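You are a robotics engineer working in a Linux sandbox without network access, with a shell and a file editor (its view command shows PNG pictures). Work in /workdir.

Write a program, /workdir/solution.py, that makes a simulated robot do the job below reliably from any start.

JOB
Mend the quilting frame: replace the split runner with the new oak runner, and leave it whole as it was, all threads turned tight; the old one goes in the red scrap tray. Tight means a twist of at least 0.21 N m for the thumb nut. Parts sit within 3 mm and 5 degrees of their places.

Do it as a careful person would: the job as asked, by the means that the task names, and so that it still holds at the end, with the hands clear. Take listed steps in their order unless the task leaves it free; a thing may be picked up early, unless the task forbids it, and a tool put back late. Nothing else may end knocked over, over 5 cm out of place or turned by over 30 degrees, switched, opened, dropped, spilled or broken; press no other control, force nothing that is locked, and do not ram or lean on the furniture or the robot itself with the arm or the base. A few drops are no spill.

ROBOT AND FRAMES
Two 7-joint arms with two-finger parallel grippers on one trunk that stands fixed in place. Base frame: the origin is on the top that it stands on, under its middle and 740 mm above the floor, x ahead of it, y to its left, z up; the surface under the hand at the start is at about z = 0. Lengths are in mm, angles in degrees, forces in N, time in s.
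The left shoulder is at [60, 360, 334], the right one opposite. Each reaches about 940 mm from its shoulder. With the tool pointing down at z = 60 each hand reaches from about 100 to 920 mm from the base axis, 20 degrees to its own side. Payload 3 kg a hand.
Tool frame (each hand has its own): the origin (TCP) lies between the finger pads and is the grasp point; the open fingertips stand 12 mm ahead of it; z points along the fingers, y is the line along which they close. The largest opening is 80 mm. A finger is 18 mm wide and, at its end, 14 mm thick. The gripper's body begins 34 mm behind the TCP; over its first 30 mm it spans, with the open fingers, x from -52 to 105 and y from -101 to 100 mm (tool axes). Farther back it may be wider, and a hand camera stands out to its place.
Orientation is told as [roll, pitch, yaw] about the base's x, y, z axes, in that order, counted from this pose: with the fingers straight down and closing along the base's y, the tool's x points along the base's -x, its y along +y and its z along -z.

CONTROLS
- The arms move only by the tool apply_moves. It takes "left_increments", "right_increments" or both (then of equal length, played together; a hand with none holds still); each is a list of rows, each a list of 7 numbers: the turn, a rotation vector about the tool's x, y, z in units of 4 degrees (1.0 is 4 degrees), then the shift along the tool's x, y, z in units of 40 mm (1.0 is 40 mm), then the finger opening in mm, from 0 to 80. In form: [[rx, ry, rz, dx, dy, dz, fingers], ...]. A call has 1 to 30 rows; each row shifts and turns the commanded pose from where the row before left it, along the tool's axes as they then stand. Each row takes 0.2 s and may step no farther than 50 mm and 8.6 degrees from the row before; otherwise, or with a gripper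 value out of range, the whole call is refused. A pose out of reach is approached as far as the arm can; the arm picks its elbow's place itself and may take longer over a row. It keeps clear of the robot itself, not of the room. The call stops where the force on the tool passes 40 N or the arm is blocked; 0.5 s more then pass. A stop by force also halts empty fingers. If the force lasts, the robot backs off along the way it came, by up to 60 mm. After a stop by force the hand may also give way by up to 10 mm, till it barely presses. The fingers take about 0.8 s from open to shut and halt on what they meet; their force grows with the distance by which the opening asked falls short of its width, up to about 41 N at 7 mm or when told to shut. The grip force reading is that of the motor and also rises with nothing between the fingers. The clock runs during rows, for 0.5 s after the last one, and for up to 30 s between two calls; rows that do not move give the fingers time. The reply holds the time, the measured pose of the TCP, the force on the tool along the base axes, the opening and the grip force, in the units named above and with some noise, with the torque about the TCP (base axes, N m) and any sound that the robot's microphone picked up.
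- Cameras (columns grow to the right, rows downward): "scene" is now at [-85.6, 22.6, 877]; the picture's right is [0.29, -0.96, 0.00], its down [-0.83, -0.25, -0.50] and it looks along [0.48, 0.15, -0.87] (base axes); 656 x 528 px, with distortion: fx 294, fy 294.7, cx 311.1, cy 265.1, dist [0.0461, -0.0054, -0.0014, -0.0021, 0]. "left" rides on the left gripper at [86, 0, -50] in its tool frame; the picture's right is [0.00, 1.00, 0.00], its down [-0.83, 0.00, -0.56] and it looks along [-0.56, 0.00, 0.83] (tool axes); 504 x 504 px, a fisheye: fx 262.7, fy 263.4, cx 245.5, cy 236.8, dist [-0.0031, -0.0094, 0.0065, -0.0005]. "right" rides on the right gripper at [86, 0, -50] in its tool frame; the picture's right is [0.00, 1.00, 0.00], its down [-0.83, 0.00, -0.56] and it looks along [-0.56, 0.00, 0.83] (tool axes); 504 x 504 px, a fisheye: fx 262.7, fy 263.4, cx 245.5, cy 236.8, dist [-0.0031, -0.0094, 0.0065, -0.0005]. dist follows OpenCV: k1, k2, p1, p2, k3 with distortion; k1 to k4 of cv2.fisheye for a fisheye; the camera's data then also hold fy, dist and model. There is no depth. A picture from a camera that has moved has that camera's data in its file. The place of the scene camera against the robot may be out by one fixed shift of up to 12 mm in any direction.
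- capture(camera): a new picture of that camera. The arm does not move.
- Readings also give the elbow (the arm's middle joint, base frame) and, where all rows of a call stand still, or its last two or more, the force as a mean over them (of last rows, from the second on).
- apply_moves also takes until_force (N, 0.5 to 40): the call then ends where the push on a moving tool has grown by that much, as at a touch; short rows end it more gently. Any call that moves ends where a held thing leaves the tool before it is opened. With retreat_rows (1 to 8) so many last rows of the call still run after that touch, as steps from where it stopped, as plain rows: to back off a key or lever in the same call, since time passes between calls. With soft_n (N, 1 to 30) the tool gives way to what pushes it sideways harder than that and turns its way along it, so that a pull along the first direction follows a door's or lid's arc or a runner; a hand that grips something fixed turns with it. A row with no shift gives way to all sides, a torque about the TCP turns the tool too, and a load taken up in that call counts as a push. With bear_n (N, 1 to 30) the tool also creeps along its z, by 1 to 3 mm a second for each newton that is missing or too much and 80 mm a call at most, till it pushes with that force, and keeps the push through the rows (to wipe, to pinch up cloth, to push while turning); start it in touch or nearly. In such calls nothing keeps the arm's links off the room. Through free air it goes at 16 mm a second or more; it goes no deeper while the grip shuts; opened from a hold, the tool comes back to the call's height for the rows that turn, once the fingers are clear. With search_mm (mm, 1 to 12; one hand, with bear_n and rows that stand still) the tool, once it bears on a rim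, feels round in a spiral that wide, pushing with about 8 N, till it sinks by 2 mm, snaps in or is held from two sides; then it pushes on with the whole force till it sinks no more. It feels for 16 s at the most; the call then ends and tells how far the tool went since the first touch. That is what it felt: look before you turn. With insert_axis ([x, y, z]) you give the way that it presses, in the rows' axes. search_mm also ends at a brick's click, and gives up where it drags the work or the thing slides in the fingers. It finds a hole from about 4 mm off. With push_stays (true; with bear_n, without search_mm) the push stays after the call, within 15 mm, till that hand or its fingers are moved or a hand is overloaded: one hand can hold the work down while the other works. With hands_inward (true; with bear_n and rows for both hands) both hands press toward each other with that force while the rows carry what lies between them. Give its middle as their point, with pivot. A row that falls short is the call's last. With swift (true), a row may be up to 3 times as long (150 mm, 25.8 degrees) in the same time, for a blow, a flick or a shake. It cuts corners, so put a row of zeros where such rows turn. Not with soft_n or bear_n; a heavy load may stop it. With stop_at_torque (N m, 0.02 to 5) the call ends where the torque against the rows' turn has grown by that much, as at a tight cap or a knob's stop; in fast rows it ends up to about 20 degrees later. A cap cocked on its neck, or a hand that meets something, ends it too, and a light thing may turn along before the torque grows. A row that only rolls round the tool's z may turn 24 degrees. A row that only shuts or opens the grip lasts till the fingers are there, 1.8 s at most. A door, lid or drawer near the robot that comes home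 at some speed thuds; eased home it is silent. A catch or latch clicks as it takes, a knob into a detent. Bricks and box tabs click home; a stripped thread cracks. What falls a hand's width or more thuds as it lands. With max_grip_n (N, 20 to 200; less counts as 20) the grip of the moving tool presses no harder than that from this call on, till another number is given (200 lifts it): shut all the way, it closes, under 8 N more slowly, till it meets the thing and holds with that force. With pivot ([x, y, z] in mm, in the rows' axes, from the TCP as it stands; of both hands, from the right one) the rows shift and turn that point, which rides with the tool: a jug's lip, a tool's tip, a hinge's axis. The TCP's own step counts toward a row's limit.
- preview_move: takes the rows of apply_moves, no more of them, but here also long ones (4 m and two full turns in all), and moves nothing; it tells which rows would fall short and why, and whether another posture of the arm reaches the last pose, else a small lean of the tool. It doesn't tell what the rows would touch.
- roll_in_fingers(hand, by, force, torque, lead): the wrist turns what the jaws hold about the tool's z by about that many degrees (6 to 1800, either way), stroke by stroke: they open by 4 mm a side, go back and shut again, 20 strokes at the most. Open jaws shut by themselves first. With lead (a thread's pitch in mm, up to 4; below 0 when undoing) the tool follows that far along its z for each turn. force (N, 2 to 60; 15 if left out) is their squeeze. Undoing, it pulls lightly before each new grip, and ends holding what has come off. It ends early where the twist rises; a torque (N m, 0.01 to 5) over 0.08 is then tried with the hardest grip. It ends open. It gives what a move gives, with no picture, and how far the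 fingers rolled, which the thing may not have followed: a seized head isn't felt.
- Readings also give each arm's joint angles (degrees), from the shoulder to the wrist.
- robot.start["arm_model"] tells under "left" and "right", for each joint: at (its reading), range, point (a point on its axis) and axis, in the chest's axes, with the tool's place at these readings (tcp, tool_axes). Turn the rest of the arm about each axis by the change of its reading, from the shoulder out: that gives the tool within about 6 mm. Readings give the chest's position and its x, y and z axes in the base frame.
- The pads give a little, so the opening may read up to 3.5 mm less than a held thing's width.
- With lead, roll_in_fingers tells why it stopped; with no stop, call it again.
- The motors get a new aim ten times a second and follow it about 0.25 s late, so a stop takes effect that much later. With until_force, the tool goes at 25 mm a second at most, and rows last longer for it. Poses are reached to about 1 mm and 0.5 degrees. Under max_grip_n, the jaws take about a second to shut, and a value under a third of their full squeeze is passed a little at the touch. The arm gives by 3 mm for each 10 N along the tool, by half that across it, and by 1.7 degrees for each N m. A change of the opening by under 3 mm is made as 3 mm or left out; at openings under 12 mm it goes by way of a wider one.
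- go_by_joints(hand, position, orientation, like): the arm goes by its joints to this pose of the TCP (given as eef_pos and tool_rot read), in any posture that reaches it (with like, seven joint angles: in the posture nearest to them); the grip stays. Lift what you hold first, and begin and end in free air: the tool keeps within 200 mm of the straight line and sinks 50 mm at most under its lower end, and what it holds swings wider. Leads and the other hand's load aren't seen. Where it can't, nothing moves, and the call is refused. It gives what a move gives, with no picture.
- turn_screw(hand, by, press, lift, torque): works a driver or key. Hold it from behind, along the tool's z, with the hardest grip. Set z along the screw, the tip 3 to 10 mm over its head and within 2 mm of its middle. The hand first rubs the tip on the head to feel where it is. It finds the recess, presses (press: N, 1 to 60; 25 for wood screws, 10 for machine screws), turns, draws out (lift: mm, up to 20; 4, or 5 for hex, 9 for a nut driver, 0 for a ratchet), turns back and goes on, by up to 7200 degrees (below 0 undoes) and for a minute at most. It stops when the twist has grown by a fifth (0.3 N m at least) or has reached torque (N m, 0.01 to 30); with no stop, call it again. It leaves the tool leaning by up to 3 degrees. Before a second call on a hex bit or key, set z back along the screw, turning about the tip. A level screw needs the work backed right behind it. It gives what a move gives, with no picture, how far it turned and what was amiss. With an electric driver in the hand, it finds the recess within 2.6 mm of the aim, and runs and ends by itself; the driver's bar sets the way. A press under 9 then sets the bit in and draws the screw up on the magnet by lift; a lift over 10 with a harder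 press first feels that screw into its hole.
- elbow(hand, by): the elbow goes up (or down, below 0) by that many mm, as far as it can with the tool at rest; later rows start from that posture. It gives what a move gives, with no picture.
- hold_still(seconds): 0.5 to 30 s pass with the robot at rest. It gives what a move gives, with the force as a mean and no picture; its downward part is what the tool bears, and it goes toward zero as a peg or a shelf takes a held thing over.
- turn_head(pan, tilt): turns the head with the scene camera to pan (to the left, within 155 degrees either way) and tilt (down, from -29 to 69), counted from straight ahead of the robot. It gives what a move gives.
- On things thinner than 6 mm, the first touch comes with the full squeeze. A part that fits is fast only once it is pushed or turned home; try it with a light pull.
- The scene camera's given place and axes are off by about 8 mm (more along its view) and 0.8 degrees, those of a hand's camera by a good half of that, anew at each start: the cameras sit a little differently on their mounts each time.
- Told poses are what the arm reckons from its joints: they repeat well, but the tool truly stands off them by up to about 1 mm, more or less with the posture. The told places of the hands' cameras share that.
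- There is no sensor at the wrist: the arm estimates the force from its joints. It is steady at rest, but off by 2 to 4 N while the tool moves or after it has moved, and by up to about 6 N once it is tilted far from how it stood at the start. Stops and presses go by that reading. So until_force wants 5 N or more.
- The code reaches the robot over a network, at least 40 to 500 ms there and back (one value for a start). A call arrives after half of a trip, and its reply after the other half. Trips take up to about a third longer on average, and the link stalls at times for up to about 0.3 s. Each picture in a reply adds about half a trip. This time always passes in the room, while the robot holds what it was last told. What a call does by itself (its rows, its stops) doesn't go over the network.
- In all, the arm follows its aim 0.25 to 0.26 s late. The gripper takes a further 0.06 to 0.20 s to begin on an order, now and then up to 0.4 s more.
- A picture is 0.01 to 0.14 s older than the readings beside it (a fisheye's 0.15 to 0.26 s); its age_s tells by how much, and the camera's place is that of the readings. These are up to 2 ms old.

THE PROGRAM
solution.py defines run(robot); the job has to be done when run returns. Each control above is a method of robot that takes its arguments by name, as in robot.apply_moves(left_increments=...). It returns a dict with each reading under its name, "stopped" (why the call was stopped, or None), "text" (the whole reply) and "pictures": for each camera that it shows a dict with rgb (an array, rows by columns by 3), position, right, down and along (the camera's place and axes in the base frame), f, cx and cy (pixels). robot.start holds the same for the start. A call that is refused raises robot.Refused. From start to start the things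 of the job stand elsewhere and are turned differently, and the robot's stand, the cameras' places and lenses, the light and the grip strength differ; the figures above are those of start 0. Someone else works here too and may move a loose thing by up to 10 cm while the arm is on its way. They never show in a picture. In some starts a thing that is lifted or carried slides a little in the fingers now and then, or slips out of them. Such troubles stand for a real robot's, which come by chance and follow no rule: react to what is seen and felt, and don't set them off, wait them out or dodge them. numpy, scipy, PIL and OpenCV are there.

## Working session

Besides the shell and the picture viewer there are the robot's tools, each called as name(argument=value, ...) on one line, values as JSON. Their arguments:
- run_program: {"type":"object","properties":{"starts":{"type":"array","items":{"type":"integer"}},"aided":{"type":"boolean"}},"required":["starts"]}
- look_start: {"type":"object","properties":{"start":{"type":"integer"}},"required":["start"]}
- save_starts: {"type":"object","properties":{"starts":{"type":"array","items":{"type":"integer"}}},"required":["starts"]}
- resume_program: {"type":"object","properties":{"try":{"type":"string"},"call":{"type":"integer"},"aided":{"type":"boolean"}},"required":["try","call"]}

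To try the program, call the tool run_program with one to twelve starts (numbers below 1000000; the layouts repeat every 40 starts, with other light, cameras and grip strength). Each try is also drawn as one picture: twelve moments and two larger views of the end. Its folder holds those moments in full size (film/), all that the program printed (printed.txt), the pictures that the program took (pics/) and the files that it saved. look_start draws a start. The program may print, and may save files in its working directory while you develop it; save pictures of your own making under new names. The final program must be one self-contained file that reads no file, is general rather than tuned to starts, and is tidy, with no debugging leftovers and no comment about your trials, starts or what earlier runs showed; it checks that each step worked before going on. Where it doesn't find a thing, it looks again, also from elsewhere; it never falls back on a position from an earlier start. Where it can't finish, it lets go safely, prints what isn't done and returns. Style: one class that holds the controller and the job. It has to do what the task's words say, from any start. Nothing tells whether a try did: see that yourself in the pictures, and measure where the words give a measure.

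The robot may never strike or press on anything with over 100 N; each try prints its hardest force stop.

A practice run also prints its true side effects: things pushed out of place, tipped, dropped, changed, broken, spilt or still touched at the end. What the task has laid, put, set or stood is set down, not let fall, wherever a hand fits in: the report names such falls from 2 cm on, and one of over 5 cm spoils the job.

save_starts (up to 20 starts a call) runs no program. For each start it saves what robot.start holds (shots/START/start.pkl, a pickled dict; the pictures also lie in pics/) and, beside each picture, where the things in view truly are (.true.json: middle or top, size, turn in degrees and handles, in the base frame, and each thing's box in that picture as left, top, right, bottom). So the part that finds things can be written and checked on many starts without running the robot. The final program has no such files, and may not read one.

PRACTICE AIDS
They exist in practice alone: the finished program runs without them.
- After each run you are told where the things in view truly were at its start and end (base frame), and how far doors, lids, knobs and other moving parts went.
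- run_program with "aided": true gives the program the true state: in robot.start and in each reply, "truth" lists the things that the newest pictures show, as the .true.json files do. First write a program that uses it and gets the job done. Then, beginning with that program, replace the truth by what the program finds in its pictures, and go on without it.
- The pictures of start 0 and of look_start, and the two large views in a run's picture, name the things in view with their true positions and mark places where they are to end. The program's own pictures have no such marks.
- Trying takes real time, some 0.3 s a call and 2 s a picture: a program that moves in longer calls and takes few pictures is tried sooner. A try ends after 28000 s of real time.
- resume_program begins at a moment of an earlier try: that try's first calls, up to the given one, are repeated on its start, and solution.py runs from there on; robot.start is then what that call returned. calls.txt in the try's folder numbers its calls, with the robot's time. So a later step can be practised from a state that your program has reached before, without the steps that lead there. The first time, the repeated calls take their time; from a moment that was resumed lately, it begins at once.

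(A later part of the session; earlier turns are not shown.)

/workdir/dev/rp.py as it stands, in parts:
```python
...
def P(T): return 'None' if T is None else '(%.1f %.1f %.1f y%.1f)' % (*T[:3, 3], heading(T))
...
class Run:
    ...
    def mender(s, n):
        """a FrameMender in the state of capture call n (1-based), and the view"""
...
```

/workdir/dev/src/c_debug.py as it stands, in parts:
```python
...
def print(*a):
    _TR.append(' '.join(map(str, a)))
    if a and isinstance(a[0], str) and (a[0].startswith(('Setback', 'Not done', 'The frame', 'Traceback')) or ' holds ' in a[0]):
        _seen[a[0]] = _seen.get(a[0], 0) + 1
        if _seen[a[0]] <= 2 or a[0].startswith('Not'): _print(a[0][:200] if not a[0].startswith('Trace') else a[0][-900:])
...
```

```bash
cd /workdir/runs; grep -a -B12 -A32 "thumb nut 4 slipped" 012_start74/trace.txt | cut -c1-250
```

```text
 1227.3 #686  sits view thumb nut 3 -> True 
thumb nut 3 holds 0.33 N m
 1227.3 #686 tighten -> None 
 1227.3 #686 >transfer thumb nut 4 seat
 1227.3 #686  >take thumb nut 4 seat
 1235.9 #691    recognise view (380.0 296.2 0.0 y18.5) 130 2.00 0 [10,10,1.50,0.10] f -> fit(379.9 295.9 -0.0 y18.3) s0.90 n45 d0.58 
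 1235.9 #691   see_loose view thumb nut 4 -> True 
 1239.2 #695    recognise view (379.9 295.9 0.0 y18.3) 130 2.00 0 [10,10,1.50,0.10] f -> fit(380.1 295.9 0.3 y17.9) s0.85 n42 d0.65 
 1239.2 #695   see_loose view thumb nut 4 -> True 
 1241.1 #696   settle left (380.1 295.9 33.3 y0.0) -> None [ 0.17 -0.11 -0.07 -0.02  0.02  0.03]
 1243.9 #697   touch_down left 15.30 8.00 -> 15.06 (380.1 295.6 15.1 y-0.0) F[-1.8, 1.6, -0.6] w43.9
 1247.3 #700   let_go left 0 -> None (380.1 295.6 15.2 y-0.0) F[-1.8, 1.5, -0.6] w34.0
Setback: thumb nut 4 slipped out of the fingers.
 1247.3 #700 >transfer thumb nut 4 seat
 1247.3 #700  >take thumb nut 4 seat
 1247.3 #700   >find_lost thumb nut 4
 1251.5 #704    see_frame view 30 -> True (318.8 -3.7 -0.6 y38.1)
 1263.1 #710    see_frame view 30 -> True (319.2 -2.6 0.6 y38.2)
 1263.1 #710   find_lost -> None 
 1263.1 #710   plan_slides f -> [] 
 1284.1 #714   !! go_by_joints stopped (left hand): the force on the tool passed its limit at 42 N (the readings are from after the stop); the commanded pose is now the measured one []
 1287.3 #717   !! go_by_joints stopped (left hand): the force on the tool passed its limit at 40 N (the readings are from after the stop); the commanded pose is now the measured one []
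 1291.1 #720   !! go_by_joints stopped (left hand): the force on the tool passed its limit at 58 N (the readings are from after the stop); the commanded pose is now the measured one []
Setback: the left arm found no way.
 1291.1 #720 >transfer thumb nut 4 seat
 1291.1 #720  >take thumb nut 4 seat
 1291.1 #720   plan_slides f -> [] 
 1305.1 #724    recognise view (418.9 329.3 0.0 y0.1) 130 2.00 0 [10,10,1.50,0.10] f -> fit(419.9 329.3 0.0 y0.1) s0.90 n45 d0.65 
 1305.1 #724   see_loose view thumb nut 4 -> True 
 1308.5 #728    recognise view (419.9 329.3 0.0 y0.1) 130 2.00 0 [10,10,1.50,0.10] f -> fit(420.0 329.3 0.1 y0.1) s0.85 n43 d0.70 
 1308.5 #728   see_loose view thumb nut 4 -> True 
 1311.3 #730   settle left (420.0 329.3 33.1 y0.0) -> None [ 0.11 -0.01 -0.74  0.35 -0.05  0.12]
 1314.1 #731   touch_down left 15.11 8.00 -> 15.26 (420.4 329.1 15.3 y-0.0) F[-2.0, 1.3, -1.1] w43.9
 1316.8 #734   follow view thumb nut 4 -> None [ -0.34   0.08 -14.96   0.45  -0.05   0.02] looks [ -0.18   0.03 -15.     0.46  -0.19   0.02]
 1320.0 #736  take -> left 
 1320.0 #736  >put_on left
 1327.2 #741   follow view thumb nut 4 -> None [ -0.34   0.08 -14.96   0.45  -0.05   0.02] looks [ -0.18   0.03 -15.     0.46  -0.19   0.02]
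 1327.2 #741   see_frame view -> True (319.2 -4.1 0.2 y38.0)
 1327.2 #741   studs view -> (319.0 -4.0 0.2 y38.0) [-0.08  0.24  0.    0.    0.   -0.02]
 1329.7 #744   follow view thumb nut 4 -> None [ -0.34   0.08 -14.96   0.45  -0.05   0.02] looks [ -0.18   0.03 -15.     0.46  -0.19   0.02]
 1329.7 #744   see_frame view -> True (319.4 -4.2 0.2 y38.1)
 1339.4 #753   settle left (268.4 -142.7 115.1 y-110.1) -> None [-0.19  0.01 -0.29 -0.06  0.11  0.1 ]
 1341.7 #754   touch_down left 99.82 5.00 -> 104.91 (268.5 -143.2 104.9 y-110.2) F[-1.4, 1.4, -3.1] w26.7
 1342.8 #755   let_go left 89.86 -> None (268.6 -143.3 104.9 y-110.2) F[-1.6, 1.7, -0.1] w34.6
 1345.9 #759   see_frame view -> True (319.3 -4.3 -0.0 y37.9)
```

```bash
cd /workdir/dev; cat > t.py <<'EOF'
from rp import *
R=Run('012_start74')
for n in range(701,725):
    name,k,d,_=R.calls[n-1]
    print(n,name,{a:(np.array(b).sum(0) if 'incr' in a else np.round(b) if a in('position','orientation','like') else b) for a,b in k.items()},d.get('left_eef_pos'),d.get('left_tool_rot'),d.get('left_contact_force'),d.get('left_joint angles'),d.get('right_eef_pos'),(d.get('stopped') or '')[:50])
m,v=R.mender(724)
print([(t.name,P(t.pose)) for t in m.parts if not t.mounted])
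EOF
python3 t.py
```

```text
701 apply_moves {'left_increments': array([  0.  ,   0.  ,   0.  ,   0.  ,  -0.  ,  -3.37, 206.4 ])} [379.2, 296.1, 151.3] [0.0, -0.1, 0.0] [-1.4, 1.4, -0.9] [9.0, -17.1, 2.8, 169.5, 1.7, 27.5, 10.1] [379.9, -444.7, 560.0] 
702 apply_moves {'left_increments': array([ -0.  ,  -0.  ,   0.  ,   0.01,   0.  ,  -1.75, 103.2 ])} [379.1, 296.5, 220.9] [0.0, -0.1, 0.0] [-0.8, 1.5, -2.2] [10.7, -30.2, 0.7, 166.6, 0.5, 43.6, 10.9] [379.9, -444.6, 560.1] 
703 apply_moves {'left_increments': array([ 0. ,  0. ,  0. ,  0. ,  0. ,  0. , 34.4])} [379.3, 296.5, 220.5] [0.0, 0.0, 0.0] [-0.9, 1.4, -2.3] [10.6, -30.1, 0.7, 166.5, 0.5, 43.6, 10.9] [379.8, -444.6, 560.1] 
704 capture {'camera': 'left'} None None None None None 
705 go_by_joints {'hand': 'left', 'position': array([379., 445., 560.]), 'orientation': array([ 0.,  0., 15.]), 'like': array([-15., -38.,   0., 120.,   0.,  98.,   0.])} [378.4, 445.5, 560.1] [0.1, -0.1, 15.1] [-0.9, 1.7, -1.6] [-14.3, -37.8, -0.4, 120.2, -0.4, 97.5, 0.4] [379.9, -444.6, 560.0] 
706 go_by_joints {'hand': 'right', 'position': array([234.,  22., 220.]), 'orientation': array([ 0.,  0., 65.]), 'like': array([ 66., -12.,   0., 150.,   0.,  41.,   0.])} [378.8, 445.3, 559.9] [0.2, 0.0, 15.0] [-1.2, 1.4, -1.9] [-14.3, -37.7, -0.3, 120.1, -0.4, 97.6, 0.4] [234.5, 22.8, 219.6] 
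707 go_by_joints {'hand': 'right', 'position': array([234.,  22., 220.]), 'orientation': array([ 0.,  0., 90.]), 'like': array([ 66., -12.,   0., 150.,   0.,  41., -24.])} [378.8, 445.3, 559.9] [0.2, 0.0, 15.0] [-1.1, 1.4, -1.9] [-14.3, -37.7, -0.3, 120.1, -0.4, 97.6, 0.4] [234.3, 22.7, 219.6] 
708 go_by_joints {'hand': 'right', 'position': array([340., 256., 220.]), 'orientation': array([ 0.,  0., 90.]), 'like': array([ 66.,  29.,   0.,  95.,   0.,  56., -24.])} [378.7, 445.4, 559.9] [0.2, 0.0, 15.0] [-1.1, 1.4, -1.8] [-14.3, -37.7, -0.4, 120.1, -0.4, 97.6, 0.4] [339.9, 255.8, 220.3] 
709 apply_moves {'right_increments': array([ 0.,  0.,  0.,  0.,  0.,  0., 44.])} [378.8, 445.3, 559.9] [0.2, 0.0, 15.0] [-1.1, 1.4, -1.8] [-14.3, -37.7, -0.3, 120.1, -0.4, 97.6, 0.4] [339.9, 255.9, 220.1] 
710 capture {'camera': 'right'} None None None None None 
711 go_by_joints {'hand': 'right', 'position': array([234.,  22., 220.]), 'orientation': array([ 0.,  0., 90.]), 'like': array([ 66., -12.,   0., 150.,   0.,  41., -25.])} [378.8, 445.2, 559.9] [0.2, 0.0, 15.0] [-1.3, 1.3, -1.9] [-14.3, -37.7, -0.3, 120.1, -0.4, 97.6, 0.4] [234.1, 22.4, 220.2] 
712 go_by_joints {'hand': 'right', 'position': array([234.,  22., 220.]), 'orientation': array([ 0.,  0., 66.]), 'like': array([ 66., -12.,   0., 150.,   0.,  41.,   0.])} [378.8, 445.3, 559.9] [0.2, 0.0, 15.0] [-1.1, 1.4, -1.7] [-14.3, -37.7, -0.4, 120.1, -0.4, 97.6, 0.4] [233.9, 22.2, 219.9] 
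713 go_by_joints {'hand': 'right', 'position': array([ 379., -445.,  560.]), 'orientation': array([  0.,   0., -15.]), 'like': array([-15., -38.,   0., 120.,   0.,  98.,   0.])} [378.8, 445.2, 559.9] [0.2, 0.0, 15.0] [-1.3, 1.4, -2.1] [-14.3, -37.7, -0.3, 120.1, -0.4, 97.6, 0.4] [378.8, -445.7, 560.2] 
714 go_by_joints {'hand': 'left', 'position': array([419., 329., 150.]), 'orientation': array([ 0.,  0., -0.]), 'like': array([  5., -11.,   0., 163.,   0.,  27.,   5.])} [459.3, 357.5, 231.3] [0.2, 0.2, 3.4] [-0.5, 1.6, 0.1] [0.3, -16.8, 0.2, 153.3, -0.3, 43.7, 4.0] [378.7, -445.9, 560.0] stopped (left hand): the force on the tool passed 
715 go_by_joints {'hand': 'left', 'position': array([480., 357., 291.]), 'orientation': array([0., 0., 3.]), 'like': array([  0., -19.,   0., 146.,   0.,  54.,   4.])} [480.1, 357.4, 291.4] [0.0, 0.0, 3.3] [-0.9, 0.8, -1.3] [0.3, -19.2, 0.0, 145.6, 0.0, 53.6, 3.6] [378.9, -445.7, 560.0] 
716 go_by_joints {'hand': 'left', 'position': array([480., 357., 291.]), 'orientation': array([0., 0., 4.]), 'like': array([  0., -19.,   0., 146.,   0.,  54.,   5.])} [480.2, 357.3, 291.5] [0.0, 0.0, 4.3] [-0.9, 0.4, -2.1] [0.2, -19.2, 0.2, 145.5, 0.1, 53.7, 4.6] [378.9, -445.7, 560.0] 
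717 go_by_joints {'hand': 'left', 'position': array([419., 329., 150.]), 'orientation': array([ 0.,  0., -0.]), 'like': array([  5., -11.,   0., 163.,   0.,  27.,   5.])} [478.4, 353.5, 276.5] [0.2, 0.2, 4.0] [-0.5, 1.4, 1.3] [0.4, -18.1, 0.5, 146.8, 0.0, 51.5, 5.0] [378.9, -445.7, 560.0] stopped (left hand): the force on the tool passed 
718 go_by_joints {'hand': 'left', 'position': array([480., 353., 396.]), 'orientation': array([0., 0., 4.]), 'like': array([  1., -25.,   0., 135.,   0.,  70.,   5.])} [479.8, 352.8, 396.5] [0.1, 0.1, 4.0] [-2.1, 1.8, -2.4] [0.4, -24.7, 0.5, 134.4, 0.1, 70.3, 4.9] [378.9, -445.6, 560.0] 
719 go_by_joints {'hand': 'left', 'position': array([480., 353., 396.]), 'orientation': array([0., 0., 4.]), 'like': array([  1., -25.,   0., 135.,   0.,  70.,   5.])} [480.0, 352.8, 396.4] [0.1, 0.2, 4.0] [-2.2, 1.4, -2.4] [0.4, -24.6, 0.5, 134.3, 0.1, 70.4, 4.9] [378.8, -445.7, 560.1] 
720 go_by_joints {'hand': 'left', 'position': array([419., 329., 150.]), 'orientation': array([ 0.,  0., -0.]), 'like': array([  5., -11.,   0., 163.,   0.,  27.,   5.])} [477.2, 340.6, 270.5] [0.2, -0.3, 2.1] [-1.4, 0.6, -0.7] [1.3, -17.9, 1.4, 147.8, 0.3, 49.8, 4.6] [378.9, -445.7, 560.0] stopped (left hand): the force on the tool passed 
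721 go_by_joints {'hand': 'left', 'position': array([419., 329., 150.]), 'orientation': array([ 0.,  0., -0.]), 'like': array([  5., -11.,   0., 163.,   0.,  27.,   5.])} [418.7, 328.9, 149.5] [0.2, 0.0, 0.0] [-1.4, 1.5, -1.0] [2.6, -10.7, 2.6, 163.4, 0.7, 27.4, 4.5] [378.8, -445.7, 560.0] 
722 apply_moves {'left_increments': array([ 0.,  0.,  0.,  0.,  0.,  0., 44.])} [418.8, 328.9, 149.7] [0.2, 0.0, 0.0] [-1.5, 1.4, -1.0] [2.6, -10.7, 2.6, 163.3, 0.7, 27.5, 4.5] [378.9, -445.7, 560.0] 
723 apply_moves {'left_increments': array([ 0.,  0.,  0.,  0.,  0.,  0., 44.])} [418.8, 328.9, 149.8] [0.2, 0.0, 0.0] [-1.5, 1.4, -1.1] [2.6, -10.7, 2.6, 163.3, 0.7, 27.5, 4.5] [378.9, -445.7, 560.0] 
724 capture {'camera': 'left'} None None None None None 
[('thumb nut 4', '(418.9 329.3 0.8 y0.1)'), ('split runner', '(706.7 19.8 4.2 y-81.8)'), ('scrap tray', '(705.3 20.1 0.0 y-81.8)')]
```

View /workdir/runs/012_start74/film.png

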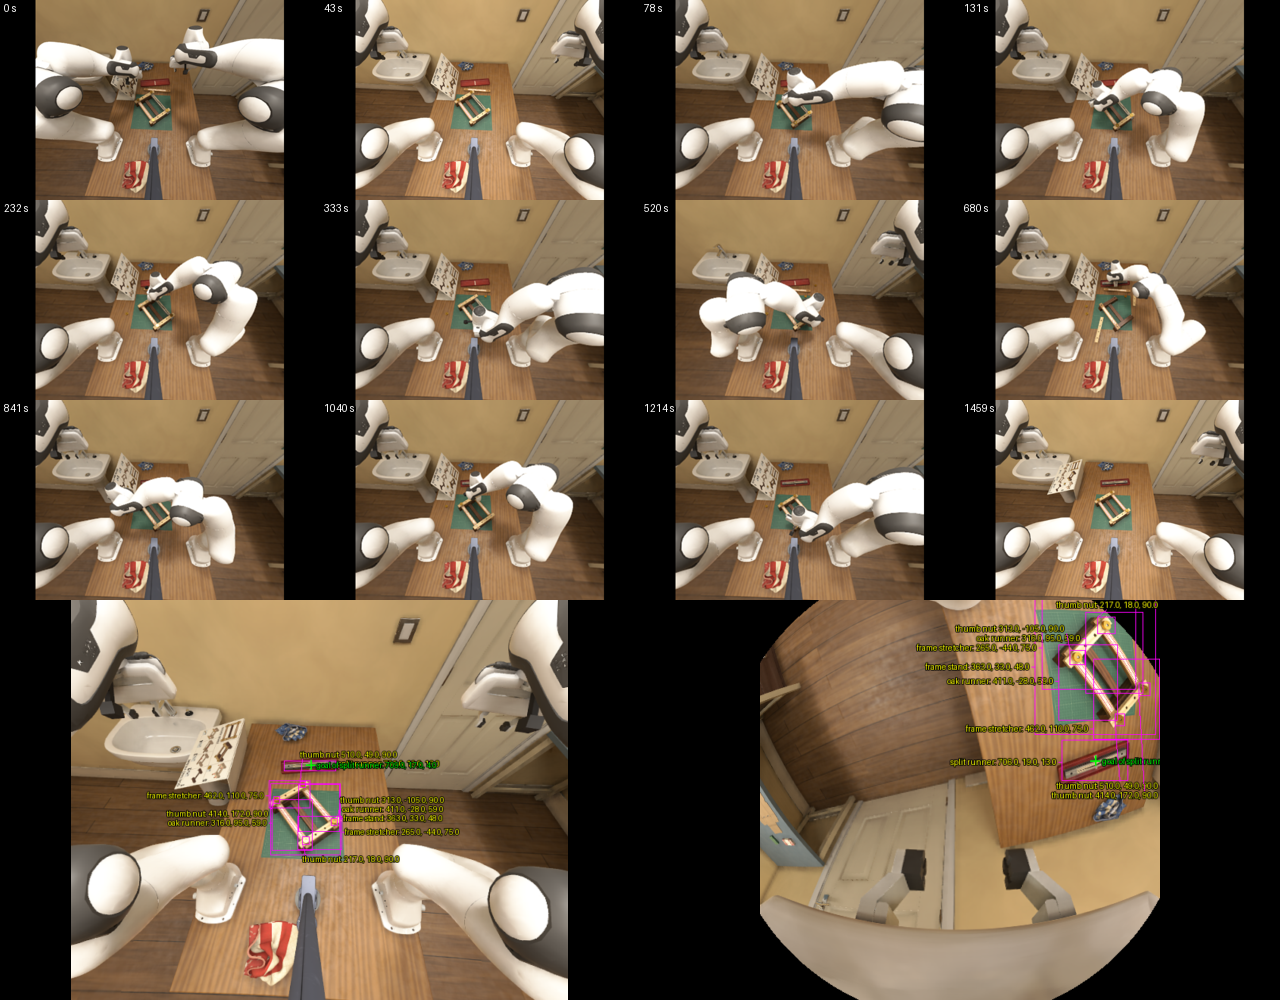

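```bash
cd /workdir/dev; wc -l src/*.py; cat build.sh; cat src/a_vision.py
```

```text
  361 src/a_vision.py
 1060 src/b_job.py
   72 src/c_debug.py
 1493 total
#!/bin/bash
cd /workdir/dev
if [ "$1" = final ]; then cat src/a_vision.py src/b_job.py > ../solution.py; else cat src/a_vision.py src/b_job.py src/c_debug.py > ../solution.py; fi
python3 -m py_compile ../solution.py && rm -rf ../__pycache__ && wc -l ../solution.py
"""Mends the quilting frame: exchanges its split runner for the new oak one.

Lengths are in mm and angles in degrees. A pose is a 4 x 4 matrix. A part's origin is the middle
of its underside, with x along its length. A hand's origin is the TCP, with z up the wrist, y along
the closing line of the fingers and the camera on the side of -x.
"""
from itertools import product
from types import SimpleNamespace

import cv2
import numpy as np
from scipy.spatial.transform import Rotation

SIDES = (1, -1)
STUD_X, STUD_Y = 125.0, 78.0
FOOT_TOP, RUNNER_TOP, STRETCHER_TOP, STUD_TOP = 50.0, 68.0, 82.0, 96.0


# ---------------------------------------------------------------- poses

def pose(x=0.0, y=0.0, z=0.0, yaw=0.0, pitch=0.0, roll=0.0):
    matrix = np.eye(4)
    matrix[:3, :3] = Rotation.from_euler('xyz', [roll, pitch, yaw], degrees=True).as_matrix()
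    matrix[:3, 3] = x, y, z
    return matrix


def nudge(change):
    """The pose of a shift and a rotation vector, given as six numbers."""
    matrix = np.eye(4)
    matrix[:3, :3] = cv2.Rodrigues(np.radians(np.asarray(change[3:6], float)))[0]
    matrix[:3, 3] = change[:3]
    return matrix


def difference(first, second):
    """The six numbers of the nudge that takes the first pose to the second."""
    step = np.linalg.inv(first) @ second
    return np.r_[step[:3, 3], Rotation.from_matrix(step[:3, :3]).as_rotvec(degrees=True)]


def carry(matrix, points):
    return np.asarray(points, float) @ matrix[:3, :3].T + matrix[:3, 3]


def heading(matrix):
    return np.degrees(np.arctan2(matrix[1, 0], matrix[0, 0]))


def wrap(angle, period=360.0):
    return (angle + period / 2) % period - period / 2


def unit(vectors):
    return vectors / (np.linalg.norm(vectors, axis=-1, keepdims=True) + 1e-9)


# ---------------------------------------------------------------- shapes
# An edge sample is a row: point (0:3), tangent (3:6), direction across the edge (6:9), whether
# that side is known to be the brighter one (9), distance to the next like edge (10), weight (11).

def line(start, end, across, bright=0, grain=14.0, weight=1.0):
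    start, end = np.array(start, float), np.array(end, float)
    count = max(3, int(np.linalg.norm(end - start) / 5))
    points = start + np.outer((np.arange(count) + 0.5) / count, end - start)
    return np.c_[points, np.tile([*unit(end - start), *across, bright, grain, weight], (count, 1))]


def ring(x, y, z, radius, bright=0, weight=1.0, count=14):
    angle = np.arange(count) * 2 * np.pi / count
    out = np.c_[np.cos(angle), np.sin(angle), np.zeros(count)]
    return np.c_[[x, y, z] + radius * out, np.cross([0, 0, 1], out), out,
                 np.tile([bright, 2 * radius, weight], (count, 1))]


def rectangle(half_x, half_y, z, x=0.0, **style):
    sides = [line([x - half_x, s * half_y, z], [x + half_x, s * half_y, z], [0, -s, 0], **style) for s in SIDES]
    ends = [line([x + s * half_x, -half_y, z], [x + s * half_x, half_y, z], [-s, 0, 0], **style) for s in SIDES]
    return np.vstack(sides + ends)


def solid(half_x, half_y, bottom, top, x=0.0, y=0.0, round_=False):
    """An upright box or cylinder."""
    return SimpleNamespace(middle=np.array([x, y, (bottom + top) / 2]), round=round_,
                           half=np.array([half_x, half_y, (top - bottom) / 2]))


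def shape(edges, solids):
    return SimpleNamespace(edges=np.vstack(edges), solids=solids, half=solids[0].half, height=2 * solids[0].half[2])


def runner_shape(whole):
    edges = [rectangle(150, 15, 18, weight=0.4), rectangle(150, 15, 0, weight=0.2),
             rectangle(100, 10, 18.2, bright=1, grain=10.0)]
    edges += [ring(s * STUD_X, 0, 18, 4.8, bright=1) for s in SIDES]
    edges += [line([-98, s * (6 + t), 18.2], [98, s * (6 + t), 18.2], [0, s * t, 0], 1, 2.0, 0.4)
              for s in SIDES for t in SIDES]
    if whole:
        edges += [ring(30.67 * k, 0, 18.2, 1.7, bright=1, weight=0.6, count=8) for k in range(-3, 4)]
    return shape(edges, [solid(150, 15, 0, 18)])


def stand_shape():
    edges = [line([-107, s * 14.7, 28], [107, s * 14.7, 28], [0, s, 0], weight=0.5) for s in SIDES]
    solids = [solid(107, 14.7, 10, 28)]
    for s in SIDES:
        edges.append(rectangle(17.5, 112, 0, s * STUD_X, weight=0.3))
        edges += [line([s * x, -96, FOOT_TOP], [s * x, 96, FOOT_TOP], [1, 0, 0], weight=0.5) for x in (107.5, 142.5)]
        solids += [solid(17.5, 96, 0, FOOT_TOP, s * STUD_X), solid(17.5, 112, 0, 36, s * STUD_X)]
        for t in SIDES:
            edges.append(ring(s * STUD_X, t * STUD_Y, STUD_TOP - 0.5, 3.5, weight=1.5, count=10))
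            solids.append(solid(4, 4, FOOT_TOP, STUD_TOP - 1, s * STUD_X, t * STUD_Y, True))
    return shape(edges, solids)


STAND = stand_shape()
RUNNER = runner_shape(True)
SPLIT_RUNNER = runner_shape(False)
STRETCHER = shape([rectangle(112, 14, 14, bright=1), rectangle(112, 14, 0, weight=0.3)]
                  + [ring(x, 0, 14, 4.7, bright=1, weight=1.5) for x in (-78, -26, 26, 78)], [solid(112, 14, 0, 14)])
NUT = shape([ring(0, 0, 16, 13.7, count=24), ring(0, 0, 16, 4.3, bright=1)], [solid(13.7, 13.7, 0, 16, round_=True)])
TRAY = shape([rectangle(172.5, 45, 22), rectangle(172.5, 45, 0, weight=0.5)], [solid(172.5, 45, 0, 22)])


def hand_solids(opening):
    """What of a hand stands in its own camera's view."""
    solids = [solid(44, 105, 33, 100, 8)]
    for s in SIDES:
        solids += [solid(12, 12, -14, 14, 0, s * (opening / 2 + 10)), solid(14, 24, 8, 40, 0, s * (opening / 2 + 26))]
    return solids


# ---------------------------------------------------------------- pictures

def project(view, points, camera=None):
    camera = view.camera if camera is None else camera
    x, y, z = np.moveaxis((points - camera[:3, 3]) @ camera[:3, :3], -1, 0)
    lens = view.lens
    k = lens['dist']
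    if lens['model'] == 'fisheye':
        radius = np.hypot(x, y) + 1e-9
        angle = np.arctan2(radius, z)
        scale = angle * np.polyval([k[3], k[2], k[1], k[0], 1], angle ** 2) / radius
        u, v = x * scale, y * scale
    else:
        a, b = x / np.maximum(z, 1.0), y / np.maximum(z, 1.0)
        r2 = np.minimum(a * a + b * b, 3.0)
        scale = np.polyval([k[4], k[1], k[0], 1], r2)
        u = a * scale + 2 * k[2] * a * b + k[3] * (r2 + 2 * a * a)
        v = b * scale + 2 * k[3] * a * b + k[2] * (r2 + 2 * b * b)
    return np.stack([lens['f'] * u + lens['cx'], lens['fy'] * v + lens['cy']], -1)


def view_of(picture, correction):
    told = np.eye(4)
    told[:3] = np.c_[picture['right'], picture['down'], picture['along'], picture['position']]
    image = cv2.GaussianBlur(picture['rgb'].astype(np.float32), (0, 0), 0.6)
    usable = np.zeros(image.shape[:2], np.uint8)
    usable[3:-3, 3:-3] = 1
    if picture['model'] == 'fisheye':
        v, u = np.indices(usable.shape)
        usable[np.hypot(u - picture['cx'], v - picture['cy']) > 1.08 * picture['f']] = 0
    return SimpleNamespace(lens=picture, image=image, usable=usable, told=told, camera=told @ nudge(correction),
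                           blocks=[])


def sample(image, pixels, mode=cv2.INTER_LINEAR):
    return cv2.remap(image, pixels.astype(np.float32), None, mode)


def hidden(eye, points, matrix, solids, margin):
    """Which points have one of the solids between them and the eye."""
    inverse = np.linalg.inv(matrix)
    local = carry(inverse, points)
    ray = carry(inverse, eye) - local
    ray[np.abs(ray) < 1e-6] = 1e-6
    blocked = np.zeros(len(points), bool)
    for body in solids:
        start, half = local - body.middle, body.half + margin
        first, second = (-half - start) / ray, (half - start) / ray
        enter = np.minimum(first, second).max(1).clip(0)
        leave = np.maximum(first, second).min(1).clip(None, 1)
        hit = enter < leave
        if body.round:
            nearest = np.clip(-(start * ray)[:, :2].sum(1) / (ray[:, :2] ** 2).sum(1), enter, leave)
            hit &= np.linalg.norm((start + nearest[:, None] * ray)[:, :2], axis=1) < half[0]
        blocked |= hit
    return blocked


def outline(form, eye):
    """A shape's edges, with the flanks of its cylinders as seen from the eye."""
    edges = [form.edges]
    for body in form.solids:
        if body.round:
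            side = unit(np.cross(eye - body.middle, [0, 0, 1]))
            reach = [0, 0, body.half[2] - 1]
            for s in SIDES:
                flank = body.middle + s * body.half[0] * side
                edges += [line(flank - reach, flank + reach, s * side, 0, 2 * body.half[0], 1.5)]
    return np.vstack(edges)


def moved(matrix, edges):
    return np.c_[carry(matrix, edges[:, :3]), edges[:, 3:6] @ matrix[:3, :3].T,
                 edges[:, 6:9] @ matrix[:3, :3].T, edges[:, 9:]]


def seen_edges(view, model, where):
    """The edges of a model, a list of (shape, pose), that the view can show; in the model's axes."""
    eye = view.camera[:3, 3]
    placed = [(form, where @ seat) for form, seat in model]
    found = []
    for index, (form, matrix) in enumerate(placed):
        edges = outline(form, carry(np.linalg.inv(matrix), eye))
        points = carry(matrix, edges[:, :3])
        blocked = sample(view.usable, project(view, points)[None], cv2.INTER_NEAREST)[0] == 0
        for other, (other_form, other_matrix) in enumerate(placed):
            blocked |= hidden(eye, points, other_matrix, other_form.solids, -0.3 if other == index else 0.8)
        for solids, other_matrix in view.blocks:
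            blocked |= hidden(eye, points, other_matrix, solids, 0.8)
        found.append(moved(model[index][1], edges[~blocked]))
    return np.vstack(found)


def match(view, model, where, reach):
    """Looks across each edge, up to reach away, for where the picture has it."""
    edges = seen_edges(view, model, where)
    world = moved(where, edges)
    pixels = project(view, world[:, :3])
    tangent = unit(project(view, world[:, :3] + 0.2 * world[:, 3:6]) - pixels)
    normal = tangent[:, ::-1] * [1, -1]
    across = ((project(view, world[:, :3] + 0.2 * world[:, 6:9]) - pixels) * normal).sum(1) / 0.2
    normal *= np.sign(across)[:, None]
    scale = view.lens['f'] / np.linalg.norm(world[:, :3] - view.camera[:3, 3], axis=1)
    window = np.clip(reach * scale, 1.5, 14.0)
    keep = np.abs(across) * edges[:, 10] > np.maximum(2.2, 1.2 * window)
    edges, pixels, tangent, normal, window = (a[keep] for a in (edges, pixels, tangent, normal, window))
    found = SimpleNamespace(view=view, points=edges[:, :3], normal=normal, pixels=pixels, window=window,
                            due=edges[:, 11], weight=edges[:, 11])
    if not keep.any():
        return found
    steps = np.arange(-2 * int(window.max() + 2), 2 * int(window.max() + 2) + 1) / 2
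    track = pixels[:, None] + steps[:, None] * normal[:, None]
    spread = np.clip(edges[:, 10] * scale[keep] / 12, 0.3, 1.5)[:, None, None] * tangent[:, None]
    profile = sum(sample(view.image, track + k * spread, cv2.INTER_CUBIC) for k in (-1, 0, 1)) / 3
    slope, steps = profile[:, 2:] - profile[:, :-2], steps[1:-1]
    strength = np.where(edges[:, 9:10] > 0, slope.mean(2).clip(0), np.sqrt((slope ** 2).mean(2)))
    peak = (strength[:, 1:-1] >= strength[:, :-2]) & (strength[:, 1:-1] > strength[:, 2:])
    contrast = strength / (profile[:, 1:-1].mean(2).clip(0) + 25)
    nearness = (1 - (steps[1:-1] / (window[:, None] + 0.75)) ** 2).clip(0)
    merit = peak * np.sqrt(contrast[:, 1:-1]) * nearness
    rows, best = np.arange(len(edges)), merit.argmax(1) + 1
    before, at, after = (strength[rows, best + k] for k in (-1, 0, 1))
    offset = steps[best] + 0.25 * np.clip((after - before) / (2 * at - before - after + 1e-6), -1, 1)
    found.pixels = pixels + offset[:, None] * normal
    found.weight = edges[:, 11] * (merit.max(1) > 0) * np.clip((contrast[rows, best] - 0.015) / 0.06, 0, 1)
    return found


def solve(matches, where, prior, spread, correction=None):
    """Robust least squares for the pose that the matches show, and for the camera's correction if given."""
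    def misfit(values):
        matrix = where @ nudge(values)
        cameras = [m.view.camera if correction is None else m.view.told @ nudge(values[6:]) for m in matches]
        return np.concatenate([((project(m.view, carry(matrix, m.points), camera) - m.pixels) * m.normal).sum(1)
                               for m, camera in zip(matches, cameras)])

    weight, due, window = (np.concatenate([getattr(m, key) for m in matches]) for key in ('weight', 'due', 'window'))
    values = np.zeros(6) if correction is None else np.r_[np.zeros(6), correction]
    bias = np.r_[difference(prior, where), np.zeros(len(values) - 6)]
    stiffness = 1 / np.r_[spread, [6, 6, 6, 1, 1, 1]][:len(values)] ** 2
    errors = misfit(values)
    jacobian = np.array([(misfit(values + 0.01 * e) - errors) / 0.01 for e in np.eye(len(values))]).T
    for tolerance in (2.0, 1.0, 0.5, 0.3, 0.2, 0.2):
        trust = weight / (1 + (errors / (tolerance * window)) ** 2)
        normal_matrix = (jacobian.T * trust) @ jacobian + np.diag(stiffness)
        values = values - np.linalg.solve(normal_matrix, jacobian.T @ (trust * errors) + stiffness * (bias + values))
        errors = misfit(values)
    agreeing = (weight / (1 + (errors / 0.9) ** 4)).sum()
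    return SimpleNamespace(pose=where @ nudge(values), correction=values[6:], score=agreeing / (due.sum() + 3),
                           support=agreeing, doubt=np.sqrt(np.diag(np.linalg.inv(normal_matrix))))


def fit(views, model, start, spread, reaches=(4, 4, 2, 2, 1, 1), prior=None):
    """Draws a model's pose onto the edges in the views; spread is how far each of its six numbers may go."""
    result = SimpleNamespace(pose=start)
    for reach in reaches:
        matches = [match(view, model, result.pose, reach) for view in views]
        result = solve(matches, result.pose, start if prior is None else prior, spread)
    return result


def plan_view(view, middle, half, cell, z):
    """The picture as seen from straight above at height z, rows along y and columns along x; and where it is known."""
    axis = np.arange(-half, half + 1) * cell
    points = np.stack([*np.meshgrid(middle[0] + axis, middle[1] + axis), np.full((len(axis),) * 2, float(z))], -1)
    pixels = project(view, points)
    known = sample(view.usable, pixels, cv2.INTER_NEAREST) > 0
    for solids, matrix in view.blocks:
        coarse = points[::4, ::4]
        blocked = hidden(view.camera[:3, 3], coarse.reshape(-1, 3), matrix, solids, 1.0).reshape(coarse.shape[:2])
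        known &= ~np.kron(blocked, np.ones((4, 4), bool))[:len(axis), :len(axis)]
    scale = view.lens['f'] / np.linalg.norm(view.camera[:3, 3] - [*middle[:2], z])
    image = cv2.GaussianBlur(view.image, (0, 0), max(0.1, 0.4 * cell * scale - 0.3))
    return sample(image, pixels), known


def edge_channels(image, known):
    """Per cell, the way in which it gets brighter, and the doubled angle of its colour edge."""
    level = np.log(cv2.GaussianBlur(image, (0, 0), 0.7) + 25)
    dx, dy = cv2.Sobel(level, cv2.CV_32F, 1, 0) / 8, cv2.Sobel(level, cv2.CV_32F, 0, 1) / 8
    bright = np.dstack([dx.mean(2), dy.mean(2)])
    bright /= np.sqrt((bright ** 2).sum(2, keepdims=True) + 0.07 ** 2)
    doubled = np.dstack([(dx * dx - dy * dy).mean(2), (2 * dx * dy).mean(2)])
    doubled /= (dx * dx + dy * dy).mean(2, keepdims=True) + 0.05 ** 2
    return np.dstack([bright, doubled]) * known[..., None]


def search(view, model, middle, radius, yaws, cell, count=3):
    """The likeliest level poses of a model within radius of middle, at middle's height."""
    overhead = []
    for form, seat in model:
        edges = moved(seat, form.edges)
        edges = edges[(edges[:, 10] >= 1.5 * cell) & (edges[:, 11] >= 0.4)]
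        for other_form, other_seat in model:
            edges = edges[~hidden(np.array([0, 0, 1e5]), edges[:, :3], other_seat, other_form.solids, -0.3)]
        overhead.append(edges)
    edges = np.vstack(overhead)
    border, half = int(np.linalg.norm(edges[:, :2], axis=1).max() / cell + 2), int(radius / cell)
    levels, level_of = np.unique(edges[:, 2].round(), return_inverse=True)
    channels = [edge_channels(*plan_view(view, middle, half + border, cell, middle[2] + z)) for z in levels]
    size = cv2.getOptimalDFTSize(2 * (half + border) + 1)
    padding = ((0, size - len(channels[0])),) * 2
    spectra = {(level, k): cv2.dft(np.pad(channels[level][..., k].astype(np.float32), padding))
               for level in range(len(levels)) for k in range(4)}
    best = np.full((2 * half + 1,) * 2, -np.inf)
    best_yaw = np.zeros_like(best)
    for yaw in yaws:
        turned = moved(pose(yaw=yaw), edges)
        column, row = (np.round(turned[:, :2] / cell).astype(int) + border).T
        nx, ny, signed = turned[:, 6], turned[:, 7], turned[:, 9]
        wanted = np.c_[nx * signed, ny * signed, (nx * nx - ny * ny) * (1 - signed), 2 * nx * ny * (1 - signed)]
        total = np.zeros((size, size), np.float32)
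        for (level, k), spectrum in spectra.items():
            amount = wanted[:, k] * turned[:, 11] * (level_of == level)
            if amount.any():
                kernel = np.zeros((size, size), np.float32)
                np.add.at(kernel, (row, column), amount)
                total += cv2.mulSpectrums(spectrum, cv2.dft(kernel), 0, conjB=True)
        score = cv2.idft(total, flags=cv2.DFT_REAL_OUTPUT | cv2.DFT_SCALE)[:len(best), :len(best)]
        best_yaw[score > best] = yaw
        best = np.maximum(best, score)
    found = []
    rows, columns = np.indices(best.shape)
    for _ in range(count):
        row, column = np.unravel_index(best.argmax(), best.shape)
        found.append(pose(middle[0] + (column - half) * cell, middle[1] + (row - half) * cell, middle[2],
                          best_yaw[row, column]))
        best[np.hypot(rows - row, columns - column) * cell < 15] = -np.inf
    return found
```

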